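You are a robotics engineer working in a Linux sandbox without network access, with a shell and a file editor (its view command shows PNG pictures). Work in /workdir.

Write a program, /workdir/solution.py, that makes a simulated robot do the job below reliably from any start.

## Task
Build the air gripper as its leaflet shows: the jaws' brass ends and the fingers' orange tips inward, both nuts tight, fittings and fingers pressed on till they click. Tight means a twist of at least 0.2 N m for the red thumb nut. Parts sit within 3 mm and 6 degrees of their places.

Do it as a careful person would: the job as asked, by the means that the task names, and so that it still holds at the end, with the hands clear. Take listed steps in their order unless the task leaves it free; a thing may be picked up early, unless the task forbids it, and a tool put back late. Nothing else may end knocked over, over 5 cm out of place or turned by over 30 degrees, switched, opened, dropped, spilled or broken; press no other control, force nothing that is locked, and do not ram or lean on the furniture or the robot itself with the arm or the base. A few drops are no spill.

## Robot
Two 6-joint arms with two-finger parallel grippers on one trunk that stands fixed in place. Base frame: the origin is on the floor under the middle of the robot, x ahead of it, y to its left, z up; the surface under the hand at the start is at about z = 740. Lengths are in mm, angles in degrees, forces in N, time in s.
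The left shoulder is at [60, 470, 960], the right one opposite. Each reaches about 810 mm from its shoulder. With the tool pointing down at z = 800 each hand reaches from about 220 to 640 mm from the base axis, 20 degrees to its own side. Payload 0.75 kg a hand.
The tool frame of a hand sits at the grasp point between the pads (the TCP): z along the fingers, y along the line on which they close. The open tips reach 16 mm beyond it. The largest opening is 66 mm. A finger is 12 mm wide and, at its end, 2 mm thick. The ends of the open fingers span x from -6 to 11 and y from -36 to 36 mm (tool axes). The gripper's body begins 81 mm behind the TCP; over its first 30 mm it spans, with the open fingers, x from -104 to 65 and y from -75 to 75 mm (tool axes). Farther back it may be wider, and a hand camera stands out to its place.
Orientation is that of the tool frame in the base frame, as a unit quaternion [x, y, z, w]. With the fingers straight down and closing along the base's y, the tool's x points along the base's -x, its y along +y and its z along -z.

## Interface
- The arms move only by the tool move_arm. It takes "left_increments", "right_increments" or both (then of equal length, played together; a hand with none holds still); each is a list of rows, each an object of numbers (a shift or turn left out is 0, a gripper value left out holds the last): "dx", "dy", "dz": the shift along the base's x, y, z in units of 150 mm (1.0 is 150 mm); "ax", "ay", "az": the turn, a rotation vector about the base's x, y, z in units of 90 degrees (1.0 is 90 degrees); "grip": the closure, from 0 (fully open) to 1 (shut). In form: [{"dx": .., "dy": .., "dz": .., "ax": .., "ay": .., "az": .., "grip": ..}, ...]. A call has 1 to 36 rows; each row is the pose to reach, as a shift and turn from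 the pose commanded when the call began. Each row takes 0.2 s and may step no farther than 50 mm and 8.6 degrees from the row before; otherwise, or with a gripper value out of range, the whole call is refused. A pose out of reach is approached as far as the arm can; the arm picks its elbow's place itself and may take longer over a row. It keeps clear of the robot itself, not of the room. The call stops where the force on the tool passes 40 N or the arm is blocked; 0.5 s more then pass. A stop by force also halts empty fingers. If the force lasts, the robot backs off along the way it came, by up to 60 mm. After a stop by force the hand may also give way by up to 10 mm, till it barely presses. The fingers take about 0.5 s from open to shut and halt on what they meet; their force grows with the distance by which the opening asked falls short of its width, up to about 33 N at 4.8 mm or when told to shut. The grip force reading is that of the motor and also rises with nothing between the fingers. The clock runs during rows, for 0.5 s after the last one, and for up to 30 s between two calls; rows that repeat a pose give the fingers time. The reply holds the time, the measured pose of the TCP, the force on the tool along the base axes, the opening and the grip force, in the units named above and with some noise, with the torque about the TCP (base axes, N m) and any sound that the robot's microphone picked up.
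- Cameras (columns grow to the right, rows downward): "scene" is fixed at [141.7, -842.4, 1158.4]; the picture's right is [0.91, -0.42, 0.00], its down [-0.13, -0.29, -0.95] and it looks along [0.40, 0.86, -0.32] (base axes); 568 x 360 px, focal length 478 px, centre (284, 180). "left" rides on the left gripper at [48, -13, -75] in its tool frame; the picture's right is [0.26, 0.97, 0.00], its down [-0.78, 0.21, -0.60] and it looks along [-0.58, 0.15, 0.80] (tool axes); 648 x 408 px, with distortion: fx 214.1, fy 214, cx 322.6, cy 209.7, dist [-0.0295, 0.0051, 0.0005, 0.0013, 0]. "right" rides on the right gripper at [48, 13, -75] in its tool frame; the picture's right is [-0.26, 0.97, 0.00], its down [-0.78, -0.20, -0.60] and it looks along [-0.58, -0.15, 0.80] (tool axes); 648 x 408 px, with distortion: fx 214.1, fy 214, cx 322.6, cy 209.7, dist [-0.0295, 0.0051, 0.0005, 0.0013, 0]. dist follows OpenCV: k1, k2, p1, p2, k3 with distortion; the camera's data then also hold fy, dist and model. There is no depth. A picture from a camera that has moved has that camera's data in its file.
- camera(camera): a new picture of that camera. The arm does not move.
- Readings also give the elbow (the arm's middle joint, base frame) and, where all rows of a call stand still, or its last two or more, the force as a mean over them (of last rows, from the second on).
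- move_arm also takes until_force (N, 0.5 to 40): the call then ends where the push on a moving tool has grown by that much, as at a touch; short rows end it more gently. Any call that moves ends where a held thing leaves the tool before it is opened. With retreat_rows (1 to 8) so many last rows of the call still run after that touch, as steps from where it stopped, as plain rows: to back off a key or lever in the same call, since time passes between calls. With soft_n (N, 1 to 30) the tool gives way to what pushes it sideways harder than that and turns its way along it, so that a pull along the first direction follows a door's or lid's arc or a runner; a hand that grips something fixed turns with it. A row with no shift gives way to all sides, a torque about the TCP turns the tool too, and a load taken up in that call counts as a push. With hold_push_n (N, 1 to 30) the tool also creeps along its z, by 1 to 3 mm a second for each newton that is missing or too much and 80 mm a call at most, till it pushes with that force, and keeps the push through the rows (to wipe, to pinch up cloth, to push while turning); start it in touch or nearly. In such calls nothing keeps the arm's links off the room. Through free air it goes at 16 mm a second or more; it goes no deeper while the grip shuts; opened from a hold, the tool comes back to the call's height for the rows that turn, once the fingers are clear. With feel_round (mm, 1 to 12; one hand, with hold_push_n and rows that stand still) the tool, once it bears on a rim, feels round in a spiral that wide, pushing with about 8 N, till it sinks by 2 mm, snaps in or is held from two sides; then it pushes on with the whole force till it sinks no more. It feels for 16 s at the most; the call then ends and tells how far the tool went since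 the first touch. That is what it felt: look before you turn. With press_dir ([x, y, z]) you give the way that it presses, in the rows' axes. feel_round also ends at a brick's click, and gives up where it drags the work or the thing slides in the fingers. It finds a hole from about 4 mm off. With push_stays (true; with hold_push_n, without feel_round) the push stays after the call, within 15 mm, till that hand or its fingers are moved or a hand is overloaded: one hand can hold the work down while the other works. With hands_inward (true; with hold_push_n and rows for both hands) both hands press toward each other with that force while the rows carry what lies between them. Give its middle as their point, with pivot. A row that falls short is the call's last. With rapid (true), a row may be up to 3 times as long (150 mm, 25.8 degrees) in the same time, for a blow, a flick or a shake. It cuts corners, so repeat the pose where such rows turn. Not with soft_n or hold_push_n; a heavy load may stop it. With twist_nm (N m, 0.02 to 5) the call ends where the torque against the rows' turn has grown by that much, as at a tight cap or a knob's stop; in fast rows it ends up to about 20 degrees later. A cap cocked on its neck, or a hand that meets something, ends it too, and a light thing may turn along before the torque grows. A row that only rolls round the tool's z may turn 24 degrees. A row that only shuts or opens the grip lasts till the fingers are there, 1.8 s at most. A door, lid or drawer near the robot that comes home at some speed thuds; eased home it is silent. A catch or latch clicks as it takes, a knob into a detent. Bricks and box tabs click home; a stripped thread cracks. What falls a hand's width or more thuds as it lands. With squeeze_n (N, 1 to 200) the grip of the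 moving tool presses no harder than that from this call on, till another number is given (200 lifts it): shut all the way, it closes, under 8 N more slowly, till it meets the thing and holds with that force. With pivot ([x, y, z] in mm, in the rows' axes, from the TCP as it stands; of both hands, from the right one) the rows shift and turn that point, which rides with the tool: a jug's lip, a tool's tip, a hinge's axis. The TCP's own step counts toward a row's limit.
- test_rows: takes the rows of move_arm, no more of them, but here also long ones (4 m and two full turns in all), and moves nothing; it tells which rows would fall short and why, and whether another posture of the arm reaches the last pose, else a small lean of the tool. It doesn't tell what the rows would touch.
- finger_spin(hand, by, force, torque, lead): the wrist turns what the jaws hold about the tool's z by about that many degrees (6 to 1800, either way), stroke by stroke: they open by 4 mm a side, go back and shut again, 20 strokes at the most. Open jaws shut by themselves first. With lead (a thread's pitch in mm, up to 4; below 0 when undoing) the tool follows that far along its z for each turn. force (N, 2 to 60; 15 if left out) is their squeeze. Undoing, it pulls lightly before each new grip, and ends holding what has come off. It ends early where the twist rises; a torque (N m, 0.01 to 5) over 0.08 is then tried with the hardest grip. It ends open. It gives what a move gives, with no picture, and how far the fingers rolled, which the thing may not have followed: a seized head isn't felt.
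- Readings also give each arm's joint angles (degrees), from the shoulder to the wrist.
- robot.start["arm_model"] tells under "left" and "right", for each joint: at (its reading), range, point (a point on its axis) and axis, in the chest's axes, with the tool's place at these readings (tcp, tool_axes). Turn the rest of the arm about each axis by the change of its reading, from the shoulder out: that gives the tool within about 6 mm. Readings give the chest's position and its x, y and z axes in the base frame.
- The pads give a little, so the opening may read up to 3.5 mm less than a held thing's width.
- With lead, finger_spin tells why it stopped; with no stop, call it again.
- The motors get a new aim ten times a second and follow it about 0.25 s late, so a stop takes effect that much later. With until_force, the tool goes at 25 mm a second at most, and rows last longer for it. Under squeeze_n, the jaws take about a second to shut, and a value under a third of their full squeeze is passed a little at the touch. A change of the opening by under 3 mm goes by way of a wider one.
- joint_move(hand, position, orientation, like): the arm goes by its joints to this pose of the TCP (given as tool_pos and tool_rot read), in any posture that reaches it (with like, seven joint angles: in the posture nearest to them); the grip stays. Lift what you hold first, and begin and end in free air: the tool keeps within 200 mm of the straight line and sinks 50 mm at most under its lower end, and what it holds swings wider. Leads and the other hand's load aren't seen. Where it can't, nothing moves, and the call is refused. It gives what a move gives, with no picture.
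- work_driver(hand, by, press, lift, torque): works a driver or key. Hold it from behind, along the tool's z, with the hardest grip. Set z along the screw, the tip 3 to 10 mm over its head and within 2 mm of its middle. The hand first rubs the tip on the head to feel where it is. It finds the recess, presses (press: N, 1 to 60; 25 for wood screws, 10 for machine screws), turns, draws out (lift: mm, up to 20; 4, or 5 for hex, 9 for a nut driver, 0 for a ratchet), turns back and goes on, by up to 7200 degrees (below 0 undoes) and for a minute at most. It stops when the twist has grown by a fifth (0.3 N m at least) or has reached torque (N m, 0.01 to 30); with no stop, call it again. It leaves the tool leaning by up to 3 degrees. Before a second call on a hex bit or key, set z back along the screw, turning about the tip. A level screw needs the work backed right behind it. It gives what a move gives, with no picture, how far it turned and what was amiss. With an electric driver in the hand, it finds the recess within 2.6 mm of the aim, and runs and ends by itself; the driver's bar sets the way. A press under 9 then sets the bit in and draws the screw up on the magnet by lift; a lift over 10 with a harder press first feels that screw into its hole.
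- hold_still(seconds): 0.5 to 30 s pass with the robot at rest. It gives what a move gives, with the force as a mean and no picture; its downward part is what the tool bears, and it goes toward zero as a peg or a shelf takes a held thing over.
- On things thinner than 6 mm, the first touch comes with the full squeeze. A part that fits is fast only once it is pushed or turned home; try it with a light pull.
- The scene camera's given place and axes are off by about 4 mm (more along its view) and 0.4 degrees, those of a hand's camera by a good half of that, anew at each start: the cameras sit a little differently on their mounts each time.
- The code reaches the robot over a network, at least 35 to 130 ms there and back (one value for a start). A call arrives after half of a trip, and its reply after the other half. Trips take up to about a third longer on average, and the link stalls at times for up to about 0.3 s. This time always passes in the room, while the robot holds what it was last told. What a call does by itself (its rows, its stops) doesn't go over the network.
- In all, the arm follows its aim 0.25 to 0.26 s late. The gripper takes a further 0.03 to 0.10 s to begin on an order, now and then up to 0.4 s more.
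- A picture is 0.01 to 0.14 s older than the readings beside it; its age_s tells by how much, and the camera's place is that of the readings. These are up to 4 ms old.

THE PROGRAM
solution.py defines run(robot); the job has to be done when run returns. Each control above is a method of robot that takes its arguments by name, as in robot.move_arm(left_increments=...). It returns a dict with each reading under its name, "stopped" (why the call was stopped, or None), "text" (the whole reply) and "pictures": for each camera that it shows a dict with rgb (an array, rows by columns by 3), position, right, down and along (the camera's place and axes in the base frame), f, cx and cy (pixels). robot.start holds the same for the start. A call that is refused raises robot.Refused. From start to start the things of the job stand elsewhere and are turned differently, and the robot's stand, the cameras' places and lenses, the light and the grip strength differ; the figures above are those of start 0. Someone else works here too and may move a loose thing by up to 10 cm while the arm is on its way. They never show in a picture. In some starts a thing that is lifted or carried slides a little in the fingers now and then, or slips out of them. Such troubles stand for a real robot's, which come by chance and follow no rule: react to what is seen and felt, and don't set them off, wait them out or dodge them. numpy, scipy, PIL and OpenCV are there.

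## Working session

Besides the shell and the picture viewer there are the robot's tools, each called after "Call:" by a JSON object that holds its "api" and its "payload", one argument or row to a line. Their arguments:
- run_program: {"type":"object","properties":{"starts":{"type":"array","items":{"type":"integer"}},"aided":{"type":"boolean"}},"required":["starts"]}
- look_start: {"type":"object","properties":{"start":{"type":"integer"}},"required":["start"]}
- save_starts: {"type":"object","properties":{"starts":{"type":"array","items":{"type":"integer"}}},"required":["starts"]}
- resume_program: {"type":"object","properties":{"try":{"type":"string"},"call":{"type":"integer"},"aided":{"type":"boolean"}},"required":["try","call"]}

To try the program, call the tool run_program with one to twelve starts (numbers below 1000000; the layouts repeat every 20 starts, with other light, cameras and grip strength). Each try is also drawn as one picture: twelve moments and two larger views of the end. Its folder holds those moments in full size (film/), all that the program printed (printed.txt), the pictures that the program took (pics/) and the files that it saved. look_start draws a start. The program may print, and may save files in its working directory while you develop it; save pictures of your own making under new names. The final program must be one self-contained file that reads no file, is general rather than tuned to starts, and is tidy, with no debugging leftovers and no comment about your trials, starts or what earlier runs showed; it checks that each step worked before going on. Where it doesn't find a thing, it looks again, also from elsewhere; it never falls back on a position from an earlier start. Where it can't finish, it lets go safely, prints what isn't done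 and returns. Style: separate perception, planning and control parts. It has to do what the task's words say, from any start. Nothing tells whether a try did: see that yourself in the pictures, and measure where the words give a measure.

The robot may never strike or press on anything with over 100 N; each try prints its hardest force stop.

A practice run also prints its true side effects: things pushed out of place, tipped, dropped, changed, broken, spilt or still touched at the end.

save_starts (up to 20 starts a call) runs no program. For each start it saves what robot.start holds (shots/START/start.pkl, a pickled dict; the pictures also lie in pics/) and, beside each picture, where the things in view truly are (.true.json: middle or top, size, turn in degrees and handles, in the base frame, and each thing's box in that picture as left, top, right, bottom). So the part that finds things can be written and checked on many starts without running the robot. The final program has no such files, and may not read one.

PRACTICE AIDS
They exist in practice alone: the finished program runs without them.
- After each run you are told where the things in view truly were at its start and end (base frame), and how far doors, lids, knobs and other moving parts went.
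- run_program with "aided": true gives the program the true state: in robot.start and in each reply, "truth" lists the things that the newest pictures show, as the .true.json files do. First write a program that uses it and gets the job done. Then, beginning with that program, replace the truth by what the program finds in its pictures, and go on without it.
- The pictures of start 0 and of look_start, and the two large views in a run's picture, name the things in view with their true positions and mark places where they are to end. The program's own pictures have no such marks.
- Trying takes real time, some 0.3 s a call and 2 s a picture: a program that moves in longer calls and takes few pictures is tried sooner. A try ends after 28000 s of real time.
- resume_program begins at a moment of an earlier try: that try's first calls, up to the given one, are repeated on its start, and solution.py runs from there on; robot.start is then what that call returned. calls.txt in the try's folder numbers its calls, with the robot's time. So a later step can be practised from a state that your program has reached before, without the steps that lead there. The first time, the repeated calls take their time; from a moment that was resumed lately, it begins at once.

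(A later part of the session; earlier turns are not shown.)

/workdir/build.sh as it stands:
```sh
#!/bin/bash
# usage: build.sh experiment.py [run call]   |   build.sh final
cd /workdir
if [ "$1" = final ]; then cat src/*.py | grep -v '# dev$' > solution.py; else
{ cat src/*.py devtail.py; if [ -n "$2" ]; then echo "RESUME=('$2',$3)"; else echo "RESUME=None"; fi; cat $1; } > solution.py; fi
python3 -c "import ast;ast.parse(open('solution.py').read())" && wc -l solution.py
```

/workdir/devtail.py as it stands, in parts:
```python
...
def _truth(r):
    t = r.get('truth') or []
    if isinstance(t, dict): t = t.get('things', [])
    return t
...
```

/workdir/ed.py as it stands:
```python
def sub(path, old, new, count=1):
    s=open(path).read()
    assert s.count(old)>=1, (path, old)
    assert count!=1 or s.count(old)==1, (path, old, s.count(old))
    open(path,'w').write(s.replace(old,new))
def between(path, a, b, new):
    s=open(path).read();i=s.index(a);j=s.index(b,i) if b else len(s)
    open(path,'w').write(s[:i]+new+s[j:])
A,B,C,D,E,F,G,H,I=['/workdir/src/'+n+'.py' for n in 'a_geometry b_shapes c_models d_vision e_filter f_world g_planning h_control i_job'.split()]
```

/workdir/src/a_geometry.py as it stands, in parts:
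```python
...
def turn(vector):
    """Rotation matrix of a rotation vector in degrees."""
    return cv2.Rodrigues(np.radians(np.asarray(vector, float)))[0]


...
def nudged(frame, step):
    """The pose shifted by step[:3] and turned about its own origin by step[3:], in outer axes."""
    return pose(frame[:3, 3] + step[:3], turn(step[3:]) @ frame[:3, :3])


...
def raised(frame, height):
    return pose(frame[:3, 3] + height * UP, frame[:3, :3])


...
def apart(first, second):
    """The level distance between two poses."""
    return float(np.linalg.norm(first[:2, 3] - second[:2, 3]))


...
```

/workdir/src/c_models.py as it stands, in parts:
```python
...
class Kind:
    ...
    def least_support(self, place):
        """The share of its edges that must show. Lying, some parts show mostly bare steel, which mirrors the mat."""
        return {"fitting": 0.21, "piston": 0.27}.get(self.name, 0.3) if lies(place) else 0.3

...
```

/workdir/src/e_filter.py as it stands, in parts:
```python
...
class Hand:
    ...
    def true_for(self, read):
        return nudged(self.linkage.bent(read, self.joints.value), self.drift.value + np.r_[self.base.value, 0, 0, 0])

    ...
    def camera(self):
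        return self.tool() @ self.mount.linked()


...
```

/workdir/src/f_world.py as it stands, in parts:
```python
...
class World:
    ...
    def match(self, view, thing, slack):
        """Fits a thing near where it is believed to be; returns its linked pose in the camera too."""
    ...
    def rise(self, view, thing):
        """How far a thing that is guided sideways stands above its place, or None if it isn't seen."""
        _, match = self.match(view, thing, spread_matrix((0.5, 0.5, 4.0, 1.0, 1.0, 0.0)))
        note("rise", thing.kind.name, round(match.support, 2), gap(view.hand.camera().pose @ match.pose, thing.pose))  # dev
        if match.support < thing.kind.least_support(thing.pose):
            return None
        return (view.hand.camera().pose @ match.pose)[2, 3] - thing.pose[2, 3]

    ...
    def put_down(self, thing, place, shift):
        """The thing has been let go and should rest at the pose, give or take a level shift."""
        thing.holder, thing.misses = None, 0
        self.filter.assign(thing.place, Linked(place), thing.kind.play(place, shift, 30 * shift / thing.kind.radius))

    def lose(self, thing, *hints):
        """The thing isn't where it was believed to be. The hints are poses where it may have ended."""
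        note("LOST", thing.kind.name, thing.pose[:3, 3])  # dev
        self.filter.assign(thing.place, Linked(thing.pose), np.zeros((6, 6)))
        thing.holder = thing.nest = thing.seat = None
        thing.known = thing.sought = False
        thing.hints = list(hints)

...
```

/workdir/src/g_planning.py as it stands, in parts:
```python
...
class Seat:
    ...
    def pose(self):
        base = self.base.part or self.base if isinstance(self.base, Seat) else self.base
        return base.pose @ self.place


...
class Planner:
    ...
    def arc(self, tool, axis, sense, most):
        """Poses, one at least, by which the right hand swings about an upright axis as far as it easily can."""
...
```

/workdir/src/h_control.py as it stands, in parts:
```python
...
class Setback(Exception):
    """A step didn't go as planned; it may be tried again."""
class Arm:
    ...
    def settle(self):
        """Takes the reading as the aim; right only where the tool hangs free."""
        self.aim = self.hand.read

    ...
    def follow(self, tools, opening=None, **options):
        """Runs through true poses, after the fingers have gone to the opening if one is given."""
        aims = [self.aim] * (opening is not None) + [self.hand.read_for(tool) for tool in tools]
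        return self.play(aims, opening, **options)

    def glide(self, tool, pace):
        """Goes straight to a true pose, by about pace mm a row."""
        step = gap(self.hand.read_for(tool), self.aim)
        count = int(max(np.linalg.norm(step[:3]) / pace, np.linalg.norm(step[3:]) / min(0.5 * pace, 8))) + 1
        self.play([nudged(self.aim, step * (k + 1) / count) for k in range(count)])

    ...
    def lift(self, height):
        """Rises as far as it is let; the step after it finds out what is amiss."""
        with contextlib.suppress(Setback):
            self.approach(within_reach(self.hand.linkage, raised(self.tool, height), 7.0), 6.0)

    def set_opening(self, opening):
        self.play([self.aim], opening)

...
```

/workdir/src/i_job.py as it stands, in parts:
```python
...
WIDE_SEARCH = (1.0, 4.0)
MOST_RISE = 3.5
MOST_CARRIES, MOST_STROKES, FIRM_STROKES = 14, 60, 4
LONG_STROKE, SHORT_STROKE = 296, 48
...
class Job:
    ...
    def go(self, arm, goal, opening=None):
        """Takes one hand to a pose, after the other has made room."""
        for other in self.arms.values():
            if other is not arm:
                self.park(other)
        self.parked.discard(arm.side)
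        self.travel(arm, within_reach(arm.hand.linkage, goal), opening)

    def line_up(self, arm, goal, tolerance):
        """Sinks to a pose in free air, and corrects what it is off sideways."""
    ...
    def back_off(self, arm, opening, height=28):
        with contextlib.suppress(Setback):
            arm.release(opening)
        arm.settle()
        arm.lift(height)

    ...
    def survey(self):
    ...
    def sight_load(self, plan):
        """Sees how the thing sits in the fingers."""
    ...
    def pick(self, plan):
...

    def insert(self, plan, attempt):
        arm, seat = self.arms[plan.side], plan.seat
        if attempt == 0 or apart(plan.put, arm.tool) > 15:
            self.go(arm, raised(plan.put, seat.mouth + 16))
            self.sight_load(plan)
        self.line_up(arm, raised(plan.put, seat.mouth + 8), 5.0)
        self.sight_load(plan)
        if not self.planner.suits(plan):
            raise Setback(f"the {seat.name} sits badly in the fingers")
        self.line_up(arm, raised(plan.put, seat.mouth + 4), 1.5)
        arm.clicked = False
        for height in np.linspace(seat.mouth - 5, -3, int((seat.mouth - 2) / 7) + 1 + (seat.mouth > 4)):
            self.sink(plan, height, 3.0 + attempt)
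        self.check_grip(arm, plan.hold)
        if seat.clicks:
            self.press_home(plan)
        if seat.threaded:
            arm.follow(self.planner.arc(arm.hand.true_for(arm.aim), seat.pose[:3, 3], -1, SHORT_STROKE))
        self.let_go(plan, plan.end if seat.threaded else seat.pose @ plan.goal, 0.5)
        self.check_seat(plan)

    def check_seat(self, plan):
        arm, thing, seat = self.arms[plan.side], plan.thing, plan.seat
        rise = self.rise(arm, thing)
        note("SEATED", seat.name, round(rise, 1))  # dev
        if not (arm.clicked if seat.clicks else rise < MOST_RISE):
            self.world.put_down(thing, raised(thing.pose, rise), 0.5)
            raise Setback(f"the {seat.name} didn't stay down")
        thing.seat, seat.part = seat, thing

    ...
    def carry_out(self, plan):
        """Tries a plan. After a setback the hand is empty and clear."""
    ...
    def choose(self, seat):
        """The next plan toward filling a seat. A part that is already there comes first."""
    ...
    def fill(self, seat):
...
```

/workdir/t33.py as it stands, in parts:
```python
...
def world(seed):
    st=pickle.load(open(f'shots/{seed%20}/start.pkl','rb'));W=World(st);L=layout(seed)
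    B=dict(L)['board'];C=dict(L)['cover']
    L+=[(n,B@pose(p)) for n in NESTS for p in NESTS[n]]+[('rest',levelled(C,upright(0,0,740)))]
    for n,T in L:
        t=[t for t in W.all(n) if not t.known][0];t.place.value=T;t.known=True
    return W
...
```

```bash
cd /workdir && python3 - <<'E'
from ed import *
sub(F,'''        """How far a thing that is guided sideways stands above its place, or None if it isn't seen."""''',
'''        """How far a thing that is guided sideways stands above its place.

        That is None if it shows too poorly to tell, and infinite if there is no trace of it.
        """''')
sub(F,'''        if match.support < thing.kind.least_support(thing.pose):
            return None
''','''        if match.support < thing.kind.least_support(thing.pose):
            return None if match.support > 0.08 else np.inf
''')
sub(I,'''        if not (arm.clicked if seat.clicks else rise < MOST_RISE):
''','''        if np.isinf(rise):
            self.world.lose(thing, thing.pose)
            raise Setback(f"the {seat.name} isn't where it was put")
        if not (arm.clicked if seat.clicks else rise < MOST_RISE):
''')
sub(I,'''            arm.follow(self.planner.arc(arm.hand.true_for(arm.aim), seat.pose[:3, 3], -1, SHORT_STROKE))
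''','''            self.start_thread(plan)
''')
sub(I,'''    def insert(self, plan, attempt):''','''    def start_thread(self, plan):
        """Gives the nut its first turn. One that isn't on the stud's axis would fall off when let go."""
        arm = self.arms[plan.side]
        if apart(plan.thing.pose, plan.seat.pose) > MOST_OFF_AXIS:
            raise Setback("the nut has come down beside the stud")
        arm.follow(self.planner.arc(arm.hand.true_for(arm.aim), plan.seat.pose[:3, 3], -1, SHORT_STROKE))

    def insert(self, plan, attempt):''')
sub(I,'MOST_RISE = 3.5\n','MOST_RISE, MOST_OFF_AXIS = 3.5, 2.0\n')
E
grep -l "rise cover 0.12\|rise guide 0.25" runs/*/notes.txt; cat exs.py exp.py | head -70
```

```text
runs/026_start358/notes.txt
runs/026_start360/notes.txt
def _experiment(job, plan):
    rng = np.random.default_rng(int(abs(job.robot.start['right_tool_pos'][0]) * 10)); dropped = set(); fresh = [False]
    pick, go = job.pick, job.go
    def picking(plan):
        pick(plan); fresh[0] = rng.random() < (0.08 if plan.thing in dropped else 0.85)
    def going(arm, goal, opening=None):
        thing = job.world.held_by(arm.hand)
        if thing and fresh[0]:
            fresh[0] = False; dropped.add(thing)
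            tools = way(arm.hand.linkage, job.planner.room(floor=TRAVEL_FLOOR), job.hulls(arm), arm.hand.true_for(arm.aim), goal)
            aims = [arm.hand.read_for(tool) for tool in tools]; k = int(min(rng.integers(1, 8), len(aims) - 3))
            if k: arm.play(aims[:k])
            note('DROP', thing.kind.name, thing.pose[:3, 3])
            arm.play(aims[k:k + 1] + aims[k:k + 2], min(arm.hand.width + 10, 66)); arm.settle()
            arm.set_opening(0)
            raise Setback('dropped on purpose')
        go(arm, goal, opening)
    job.pick, job.go, job.tighten = picking, going, lambda seat: True
    job.survey()
    for seat in job.seats:
        if seat.name == 'finger' and not seat.base.part: continue
        try:
            job.clear_surroundings(); job.fill(seat)
        except Unfinished as trouble:
            note('NOT FINISHED', repr(trouble)); print('NOT FINISHED', trouble)
            if seat.name == 'guide': break
    job.withdraw()
def _experiment(job, plan):
    rng = np.random.default_rng(int(abs(job.robot.start['right_tool_pos'][0]) * 10)); left = {'guide': 3, 'cover': 2}; fresh = [False]
    pick, go = job.pick, job.go
    def picking(plan):
        pick(plan); fresh[0] = left.get(plan.thing.kind.name, 0) > 0 and plan.seat is not None
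    def going(arm, goal, opening=None):
        thing = job.world.held_by(arm.hand)
        if thing and fresh[0]:
            fresh[0] = False; left[thing.kind.name] -= 1; home = homes[thing.kind.name]
            share = rng.uniform(0.3, 0.65) if thing.kind.name == 'guide' else rng.uniform(0.1, 0.55)
            place = nudged(home, np.r_[share * (job.world.one('body').pose - home)[:2, 3] + rng.normal(0, 10, 2), 0, 0, 0, rng.normal(0, 12)])
            tool = max((place @ spun(a) @ inverse(thing.place.value) for a in (0, 180)), key=lambda t: t[:3, 0] @ arm.tool[:3, 0])
            while job.planner.room().clearance(tool, job.hulls(arm)) < 15: tool = raised(tool, 5)
            go(arm, tool); note('DROP', thing.kind.name, thing.pose[:3, 3])
            arm.set_opening(66); arm.lift(30); arm.set_opening(0)
            note('TRUE', [(t['centre'], t['yaw'], t['tilt']) for t in _truth(job.robot.camera(camera='right')) if _NAMES.get(t['name']) == thing.kind.name])
            raise Setback('dropped on purpose')
        go(arm, goal, opening)
    job.pick, job.go = picking, going
    job.survey(); homes = {n: job.world.one(n).pose for n in left}
    for seat in [job.seats[1], job.seats[3], job.seats[5], job.seats[8]]:
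        try:
            job.fill(seat)
        except Unfinished as trouble:
            note('NOT FINISHED', repr(trouble)); print('NOT FINISHED', trouble)
    job.withdraw()
```

```bash
cd /workdir && cat > exn.py <<'E'
def _experiment(job, plan):
    rng = np.random.default_rng(int(abs(job.robot.start['right_tool_pos'][0]) * 10))
    job.survey()
    for seat in [job.seats[5], job.seats[8]]: job.fill(seat)
    arm = job.arms['right']
    for seat in job.seats[9:11]:
        while True:
            plan = job.choose(seat)
            if plan.seat: break
            job.carry_out(plan)
        try: job.pick(plan)
        except Setback:
            plan = job.choose(seat); job.pick(plan)
        job.go(arm, raised(plan.put, seat.mouth + 16)); job.sight_load(plan); out = []
        for bias in (1.5, 2, 2, 2.5, 2.5, 3, 3, 3.5, 3.5, 4, 4, 4.5, 5):
            a = rng.uniform(0, 2 * np.pi); shift = np.r_[bias * np.cos(a), bias * np.sin(a), 0, 0, 0, 0]
            job.line_up(arm, raised(plan.put, seat.mouth + 8), 5.0); job.sight_load(plan)
            job.line_up(arm, nudged(raised(plan.put, seat.mouth + 4), shift), 1.5)
            arm.glide(nudged(raised(plan.put, -3.4), shift), 3.0)
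            off, height = apart(plan.thing.pose, seat.pose), job.height(plan)
            before = arm.hand.true_for(arm.aim); tools = job.planner.arc(before, seat.pose[:3, 3], -1, SHORT_STROKE)
            arm.follow(tools); off2 = apart(plan.thing.pose, seat.pose); arm.set_opening(40)
            reply = job.robot.camera(camera='right')
            t = min((t for t in _truth(reply) if 'nut' in t['name']), key=lambda t: np.linalg.norm(np.array(t['centre'][:2]) - (525, -174 if seat is job.seats[9] else -66)))
            d = np.linalg.norm(np.array(t['centre'][:2]) - (525, -174 if seat is job.seats[9] else -66))
            out.append(f"{off:.1f}/{off2:.1f}/h{height:.1f}:{d:.0f},{t['centre'][2] - 800:.0f},{t['tilt']:.0f}")
            if d > 4 or t['tilt'] > 8: break
            arm.set_opening(0); arm.follow(tools[::-1] + [before] + job.planner.arc(before, seat.pose[:3, 3], 1, 8)); arm.settle(); arm.lift(16)
            if abs(arm.hand.width - 24.5) > 2: out.append('stuck'); break
        print(' '.join(out))
        job.world.put_down(plan.thing, seat.pose, 0.5); plan.thing.seat = seat; seat.part = plan.thing
        job.back_off(arm, 40, 40)
E
./build.sh exn.py
```

```text
2521 solution.py
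```

Call:
{"api": "run_program", "payload": {
  "starts": [499,480,484,490],
  "aided": true
}}

```text
start 499: the program ran to its end; ended at 209 s after 156 calls; force stops 0; side effects: none; picture: runs/038_start499/film.png
truly, at the start (base frame, mm): gripper piston middle [488.0, 95.0, 773.0], turned 67.0 degrees; jaw guide middle [317.0, -199.0, 748.0], turned -48.0 degrees; blue cover plate middle [492.0, -370.0, 754.0], turned -88.0 degrees; sliding jaw middle [531.0, -243.0, 755.0], turned 80.0 degrees; yellow sensor middle [399.0, 193.0, 766.0], turned 67.0 degrees; sliding jaw middle [748.0, -267.0, 755.0], turned -102.0 degrees; yellow sensor middle [454.0, 169.0, 766.0], turned 67.0 degrees; gripper finger middle [570.0, -280.0, 766.0], turned -81.0 degrees; air fitting middle [377.0, 143.0, 761.0], turned 67.0 degrees; red thumb nut middle [356.0, 92.0, 769.0], turned 67.0 degrees; gripper finger middle [579.0, -376.0, 766.0], turned 105.0 degrees; air fitting middle [433.0, 119.0, 761.0], turned 67.0 degrees; red thumb nut middle [411.0, 68.0, 769.0], turned 67.0 degrees; kit board middle [433.0, 119.0, 752.0], turned -113.0 degrees; plate rest middle [492.0, -370.0, 746.0], turned -88.0 degrees; steel shaft middle [480.0, -531.0, 760.0], turned -90.0 degrees
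truly, at the end (base frame, mm): gripper piston middle [488.0, 95.0, 773.0], turned 67.0 degrees; jaw guide middle [525.0, -120.0, 806.0], turned -90.0 degrees; blue cover plate middle [525.0, -121.0, 816.0], turned -90.0 degrees; sliding jaw middle [531.0, -243.0, 755.0], turned 80.0 degrees; yellow sensor middle [399.0, 193.0, 766.0], turned 67.0 degrees; sliding jaw middle [748.0, -267.0, 755.0], turned -102.0 degrees; yellow sensor middle [454.0, 169.0, 766.0], turned 67.0 degrees; gripper finger middle [570.0, -280.0, 766.0], turned -81.0 degrees; air fitting middle [377.0, 142.0, 761.0], turned 67.0 degrees; red thumb nut middle [525.0, -174.0, 840.0], turned 38.0 degrees; gripper finger middle [579.0, -376.0, 766.0], turned 105.0 degrees; air fitting middle [433.0, 118.0, 761.0], turned 67.0 degrees; red thumb nut middle [525.0, -66.0, 840.0], turned 16.0 degrees; kit board middle [433.0, 118.0, 752.0], turned -113.0 degrees; gripper leaflet middle [771.0, -4.0, 873.0], turned -99.0 degrees; plate rest middle [493.0, -370.0, 746.0], turned -88.0 degrees
Trying again: the guide catches on its way in.
0.6/0.4/h0.8:0,40,0 0.3/0.2/h-0.1:0,40,0 0.7/0.9/h0.5:0,40,0 stuck
1.5/1.2/h-0.7:0,40,0 1.2/1.2/h-0.6:0,40,0 4.4/2.4/h-0.5:0,40,0 stuck

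start 480: the program ran to its end; ended at 256 s after 196 calls; force stops 0; side effects: none; picture: runs/038_start480/film.png
truly, at the start (base frame, mm): gripper piston middle [534.0, 123.0, 773.0], turned 113.0 degrees; jaw guide middle [401.0, -202.0, 748.0], turned -78.0 degrees; blue cover plate middle [494.0, -328.0, 754.0], turned -81.0 degrees; sliding jaw middle [615.0, -205.0, 755.0], turned 96.0 degrees; yellow sensor middle [402.0, 127.0, 766.0], turned 113.0 degrees; sliding jaw middle [562.0, -351.0, 755.0], turned -63.0 degrees; yellow sensor middle [458.0, 150.0, 766.0], turned 113.0 degrees; gripper finger middle [637.0, -275.0, 766.0], turned -85.0 degrees; air fitting middle [424.0, 76.0, 761.0], turned 113.0 degrees; red thumb nut middle [445.0, 26.0, 769.0], turned 113.0 degrees; gripper finger middle [650.0, -369.0, 766.0], turned 85.0 degrees; air fitting middle [479.0, 100.0, 761.0], turned 113.0 degrees; red thumb nut middle [500.0, 49.0, 769.0], turned 113.0 degrees; kit board middle [479.0, 100.0, 752.0], turned -67.0 degrees; plate rest middle [494.0, -328.0, 746.0], turned -81.0 degrees; steel shaft middle [480.0, -531.0, 760.0], turned -90.0 degrees
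truly, at the end (base frame, mm): gripper piston middle [534.0, 123.0, 773.0], turned 112.0 degrees; jaw guide middle [526.0, -120.0, 806.0], turned -90.0 degrees; blue cover plate middle [525.0, -120.0, 816.0], turned -90.0 degrees; sliding jaw middle [615.0, -205.0, 755.0], turned 96.0 degrees; yellow sensor middle [402.0, 128.0, 766.0], turned 112.0 degrees; sliding jaw middle [562.0, -351.0, 755.0], turned -63.0 degrees; yellow sensor middle [457.0, 151.0, 766.0], turned 112.0 degrees; gripper finger middle [637.0, -275.0, 766.0], turned -85.0 degrees; air fitting middle [423.0, 77.0, 761.0], turned 112.0 degrees; red thumb nut middle [698.0, -171.0, 753.0], turned -89.0 degrees; gripper finger middle [650.0, -369.0, 766.0], turned 85.0 degrees; air fitting middle [478.0, 100.0, 761.0], turned 112.0 degrees; red thumb nut middle [351.0, 37.0, 751.0], turned 76.0 degrees; kit board middle [478.0, 100.0, 752.0], turned -68.0 degrees; gripper leaflet middle [812.0, -86.0, 873.0], turned -90.0 degrees; plate rest middle [494.0, -328.0, 746.0], turned -81.0 degrees
0.2/0.4/h1.2:0,40,0 0.1/0.8/h1.3:0,40,0 0.4/1.1/h0.4:0,40,0 0.4/0.7/h0.2:0,40,0 3.0/3.5/h0.8:4,40,4 4.4/6.4/h1.1:173,-47,90
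1.0/0.7/h0.1:0,40,0 1.9/1.4/h0.8:0,40,0 0.6/1.1/h0.4:0,40,0 1.6/2.0/h0.2:0,40,0 3.1/2.5/h0.3:195,-48,77

start 484: the program ran to its end; ended at 156 s after 117 calls; force stops 0; side effects: none; picture: runs/038_start484/film.png
truly, at the start (base frame, mm): gripper piston middle [453.0, 67.0, 773.0], turned 128.0 degrees; jaw guide middle [348.0, -252.0, 748.0], turned -66.0 degrees; blue cover plate middle [543.0, -308.0, 754.0], turned -99.0 degrees; sliding jaw middle [613.0, -234.0, 755.0], turned 91.0 degrees; yellow sensor middle [324.0, 36.0, 766.0], turned 128.0 degrees; sliding jaw middle [619.0, -288.0, 755.0], turned -112.0 degrees; yellow sensor middle [372.0, 73.0, 766.0], turned 128.0 degrees; gripper finger middle [666.0, -157.0, 766.0], turned -105.0 degrees; air fitting middle [358.0, -7.0, 761.0], turned 128.0 degrees; red thumb nut middle [392.0, -50.0, 769.0], turned 128.0 degrees; gripper finger middle [619.0, -392.0, 766.0], turned 117.0 degrees; air fitting middle [406.0, 30.0, 761.0], turned 128.0 degrees; red thumb nut middle [439.0, -13.0, 769.0], turned 128.0 degrees; kit board middle [406.0, 30.0, 752.0], turned -52.0 degrees; plate rest middle [543.0, -308.0, 746.0], turned -99.0 degrees
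truly, at the end (base frame, mm): gripper piston middle [453.0, 67.0, 773.0], turned 128.0 degrees; jaw guide middle [525.0, -121.0, 806.0], turned -90.0 degrees; blue cover plate middle [524.0, -120.0, 816.0], turned -90.0 degrees; sliding jaw middle [612.0, -234.0, 755.0], turned 91.0 degrees; yellow sensor middle [324.0, 36.0, 766.0], turned 128.0 degrees; sliding jaw middle [620.0, -288.0, 755.0], turned -112.0 degrees; yellow sensor middle [371.0, 73.0, 766.0], turned 128.0 degrees; gripper finger middle [666.0, -157.0, 766.0], turned -105.0 degrees; air fitting middle [358.0, -7.0, 761.0], turned 128.0 degrees; red thumb nut middle [599.0, -267.0, 753.0], turned -50.0 degrees; gripper finger middle [619.0, -392.0, 766.0], turned 117.0 degrees; air fitting middle [405.0, 30.0, 761.0], turned 128.0 degrees; red thumb nut middle [687.0, 91.0, 753.0], turned 175.0 degrees; kit board middle [405.0, 30.0, 752.0], turned -52.0 degrees; gripper leaflet middle [811.0, -92.0, 873.0], turned -92.0 degrees; plate rest middle [543.0, -308.0, 746.0], turned -99.0 degrees
Trying again: the guide catches on its way in.
2.7/0.5/h0.4:0,40,0 4.4/3.7/h1.0:120,-46,176
0.7/1.0/h0.0:0,40,0 3.6/4.1/h0.3:214,-47,180

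start 490: the program ran to its end; ended at 238 s after 188 calls; force stops 0; side effects: none; picture: runs/038_start490/film.png
truly, at the start (base frame, mm): gripper piston middle [475.0, 65.0, 773.0], turned 89.0 degrees; jaw guide middle [402.0, -219.0, 748.0], turned -78.0 degrees; blue cover plate middle [524.0, -325.0, 754.0], turned -114.0 degrees; sliding jaw middle [609.0, -255.0, 755.0], turned 103.0 degrees; yellow sensor middle [356.0, 121.0, 766.0], turned 89.0 degrees; sliding jaw middle [604.0, -340.0, 755.0], turned -84.0 degrees; yellow sensor middle [416.0, 121.0, 766.0], turned 89.0 degrees; gripper finger middle [695.0, -224.0, 766.0], turned -91.0 degrees; air fitting middle [355.0, 66.0, 761.0], turned 89.0 degrees; red thumb nut middle [355.0, 11.0, 769.0], turned 89.0 degrees; gripper finger middle [656.0, -322.0, 766.0], turned 122.0 degrees; air fitting middle [415.0, 66.0, 761.0], turned 89.0 degrees; red thumb nut middle [415.0, 11.0, 769.0], turned 89.0 degrees; kit board middle [415.0, 66.0, 752.0], turned -91.0 degrees; plate rest middle [524.0, -325.0, 746.0], turned -114.0 degrees; steel shaft middle [480.0, -531.0, 760.0], turned -90.0 degrees
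truly, at the end (base frame, mm): gripper piston middle [475.0, 65.0, 773.0], turned 89.0 degrees; jaw guide middle [524.0, -120.0, 806.0], turned -90.0 degrees; blue cover plate middle [525.0, -120.0, 816.0], turned -90.0 degrees; sliding jaw middle [609.0, -255.0, 755.0], turned 103.0 degrees; yellow sensor middle [356.0, 122.0, 766.0], turned 89.0 degrees; sliding jaw middle [604.0, -340.0, 755.0], turned -84.0 degrees; yellow sensor middle [416.0, 121.0, 766.0], turned 89.0 degrees; gripper finger middle [695.0, -224.0, 766.0], turned -91.0 degrees; air fitting middle [355.0, 67.0, 761.0], turned 89.0 degrees; red thumb nut middle [526.0, -154.0, 828.0], turned 42.0 degrees; gripper finger middle [656.0, -322.0, 766.0], turned 122.0 degrees; air fitting middle [415.0, 66.0, 761.0], turned 89.0 degrees; red thumb nut middle [514.0, -79.0, 830.0], turned 94.0 degrees; kit board middle [415.0, 66.0, 752.0], turned -91.0 degrees; plate rest middle [524.0, -324.0, 746.0], turned -114.0 degrees; gripper leaflet middle [824.0, -120.0, 873.0], turned -90.0 degrees
0.5/0.3/h0.1:0,40,0 1.1/0.9/h0.3:0,40,0 1.1/0.4/h2.0:0,40,0 1.0/1.7/h0.6:0,40,0 0.9/1.4/h0.2:0,40,0 2.9/4.4/h1.5:8,39,19
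1.3/1.6/h-1.0:0,40,0 2.8/2.2/h-0.1:0,40,0 3.4/3.0/h-0.3:0,40,0 3.6/4.1/h-0.9:0,40,0 4.1/3.1/h0.2:17,30,72
```

```bash
cd /workdir && ./build.sh final && awk 'length>120' solution.py; python3 -c "import solution"; python3 -m pyflakes solution.py 2>&1 | head; grep -n "note(\|_looked\|_tap\|open(\|pickle\|truth" solution.py; cp solution.py old/final_039.py; cp -r src old/src_039; head -30 solution.py
```

```text
2350 solution.py
python3.13: No module named pyflakes
"""Builds the air gripper of the leaflet with two arms, guided by the hand cameras.

The file has four parts: geometry, perception, planning and control.
Lengths are in mm, angles in degrees unless they are called radians, poses are 4 x 4 matrices.
"""
import contextlib
import functools
import itertools
import re

import cv2
import numpy as np
from scipy import ndimage
from scipy.spatial import ConvexHull, cKDTree
from scipy.spatial.transform import Rotation

# ======================================================================================
# Geometry
# ======================================================================================

UP = np.array([0.0, 0.0, 1.0])
TABLE_Z = 740.0


def unit(v):
    v = np.asarray(v, float)
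    return v / np.maximum(np.linalg.norm(v, axis=-1, keepdims=True), 1e-12)


def turn(vector):
```

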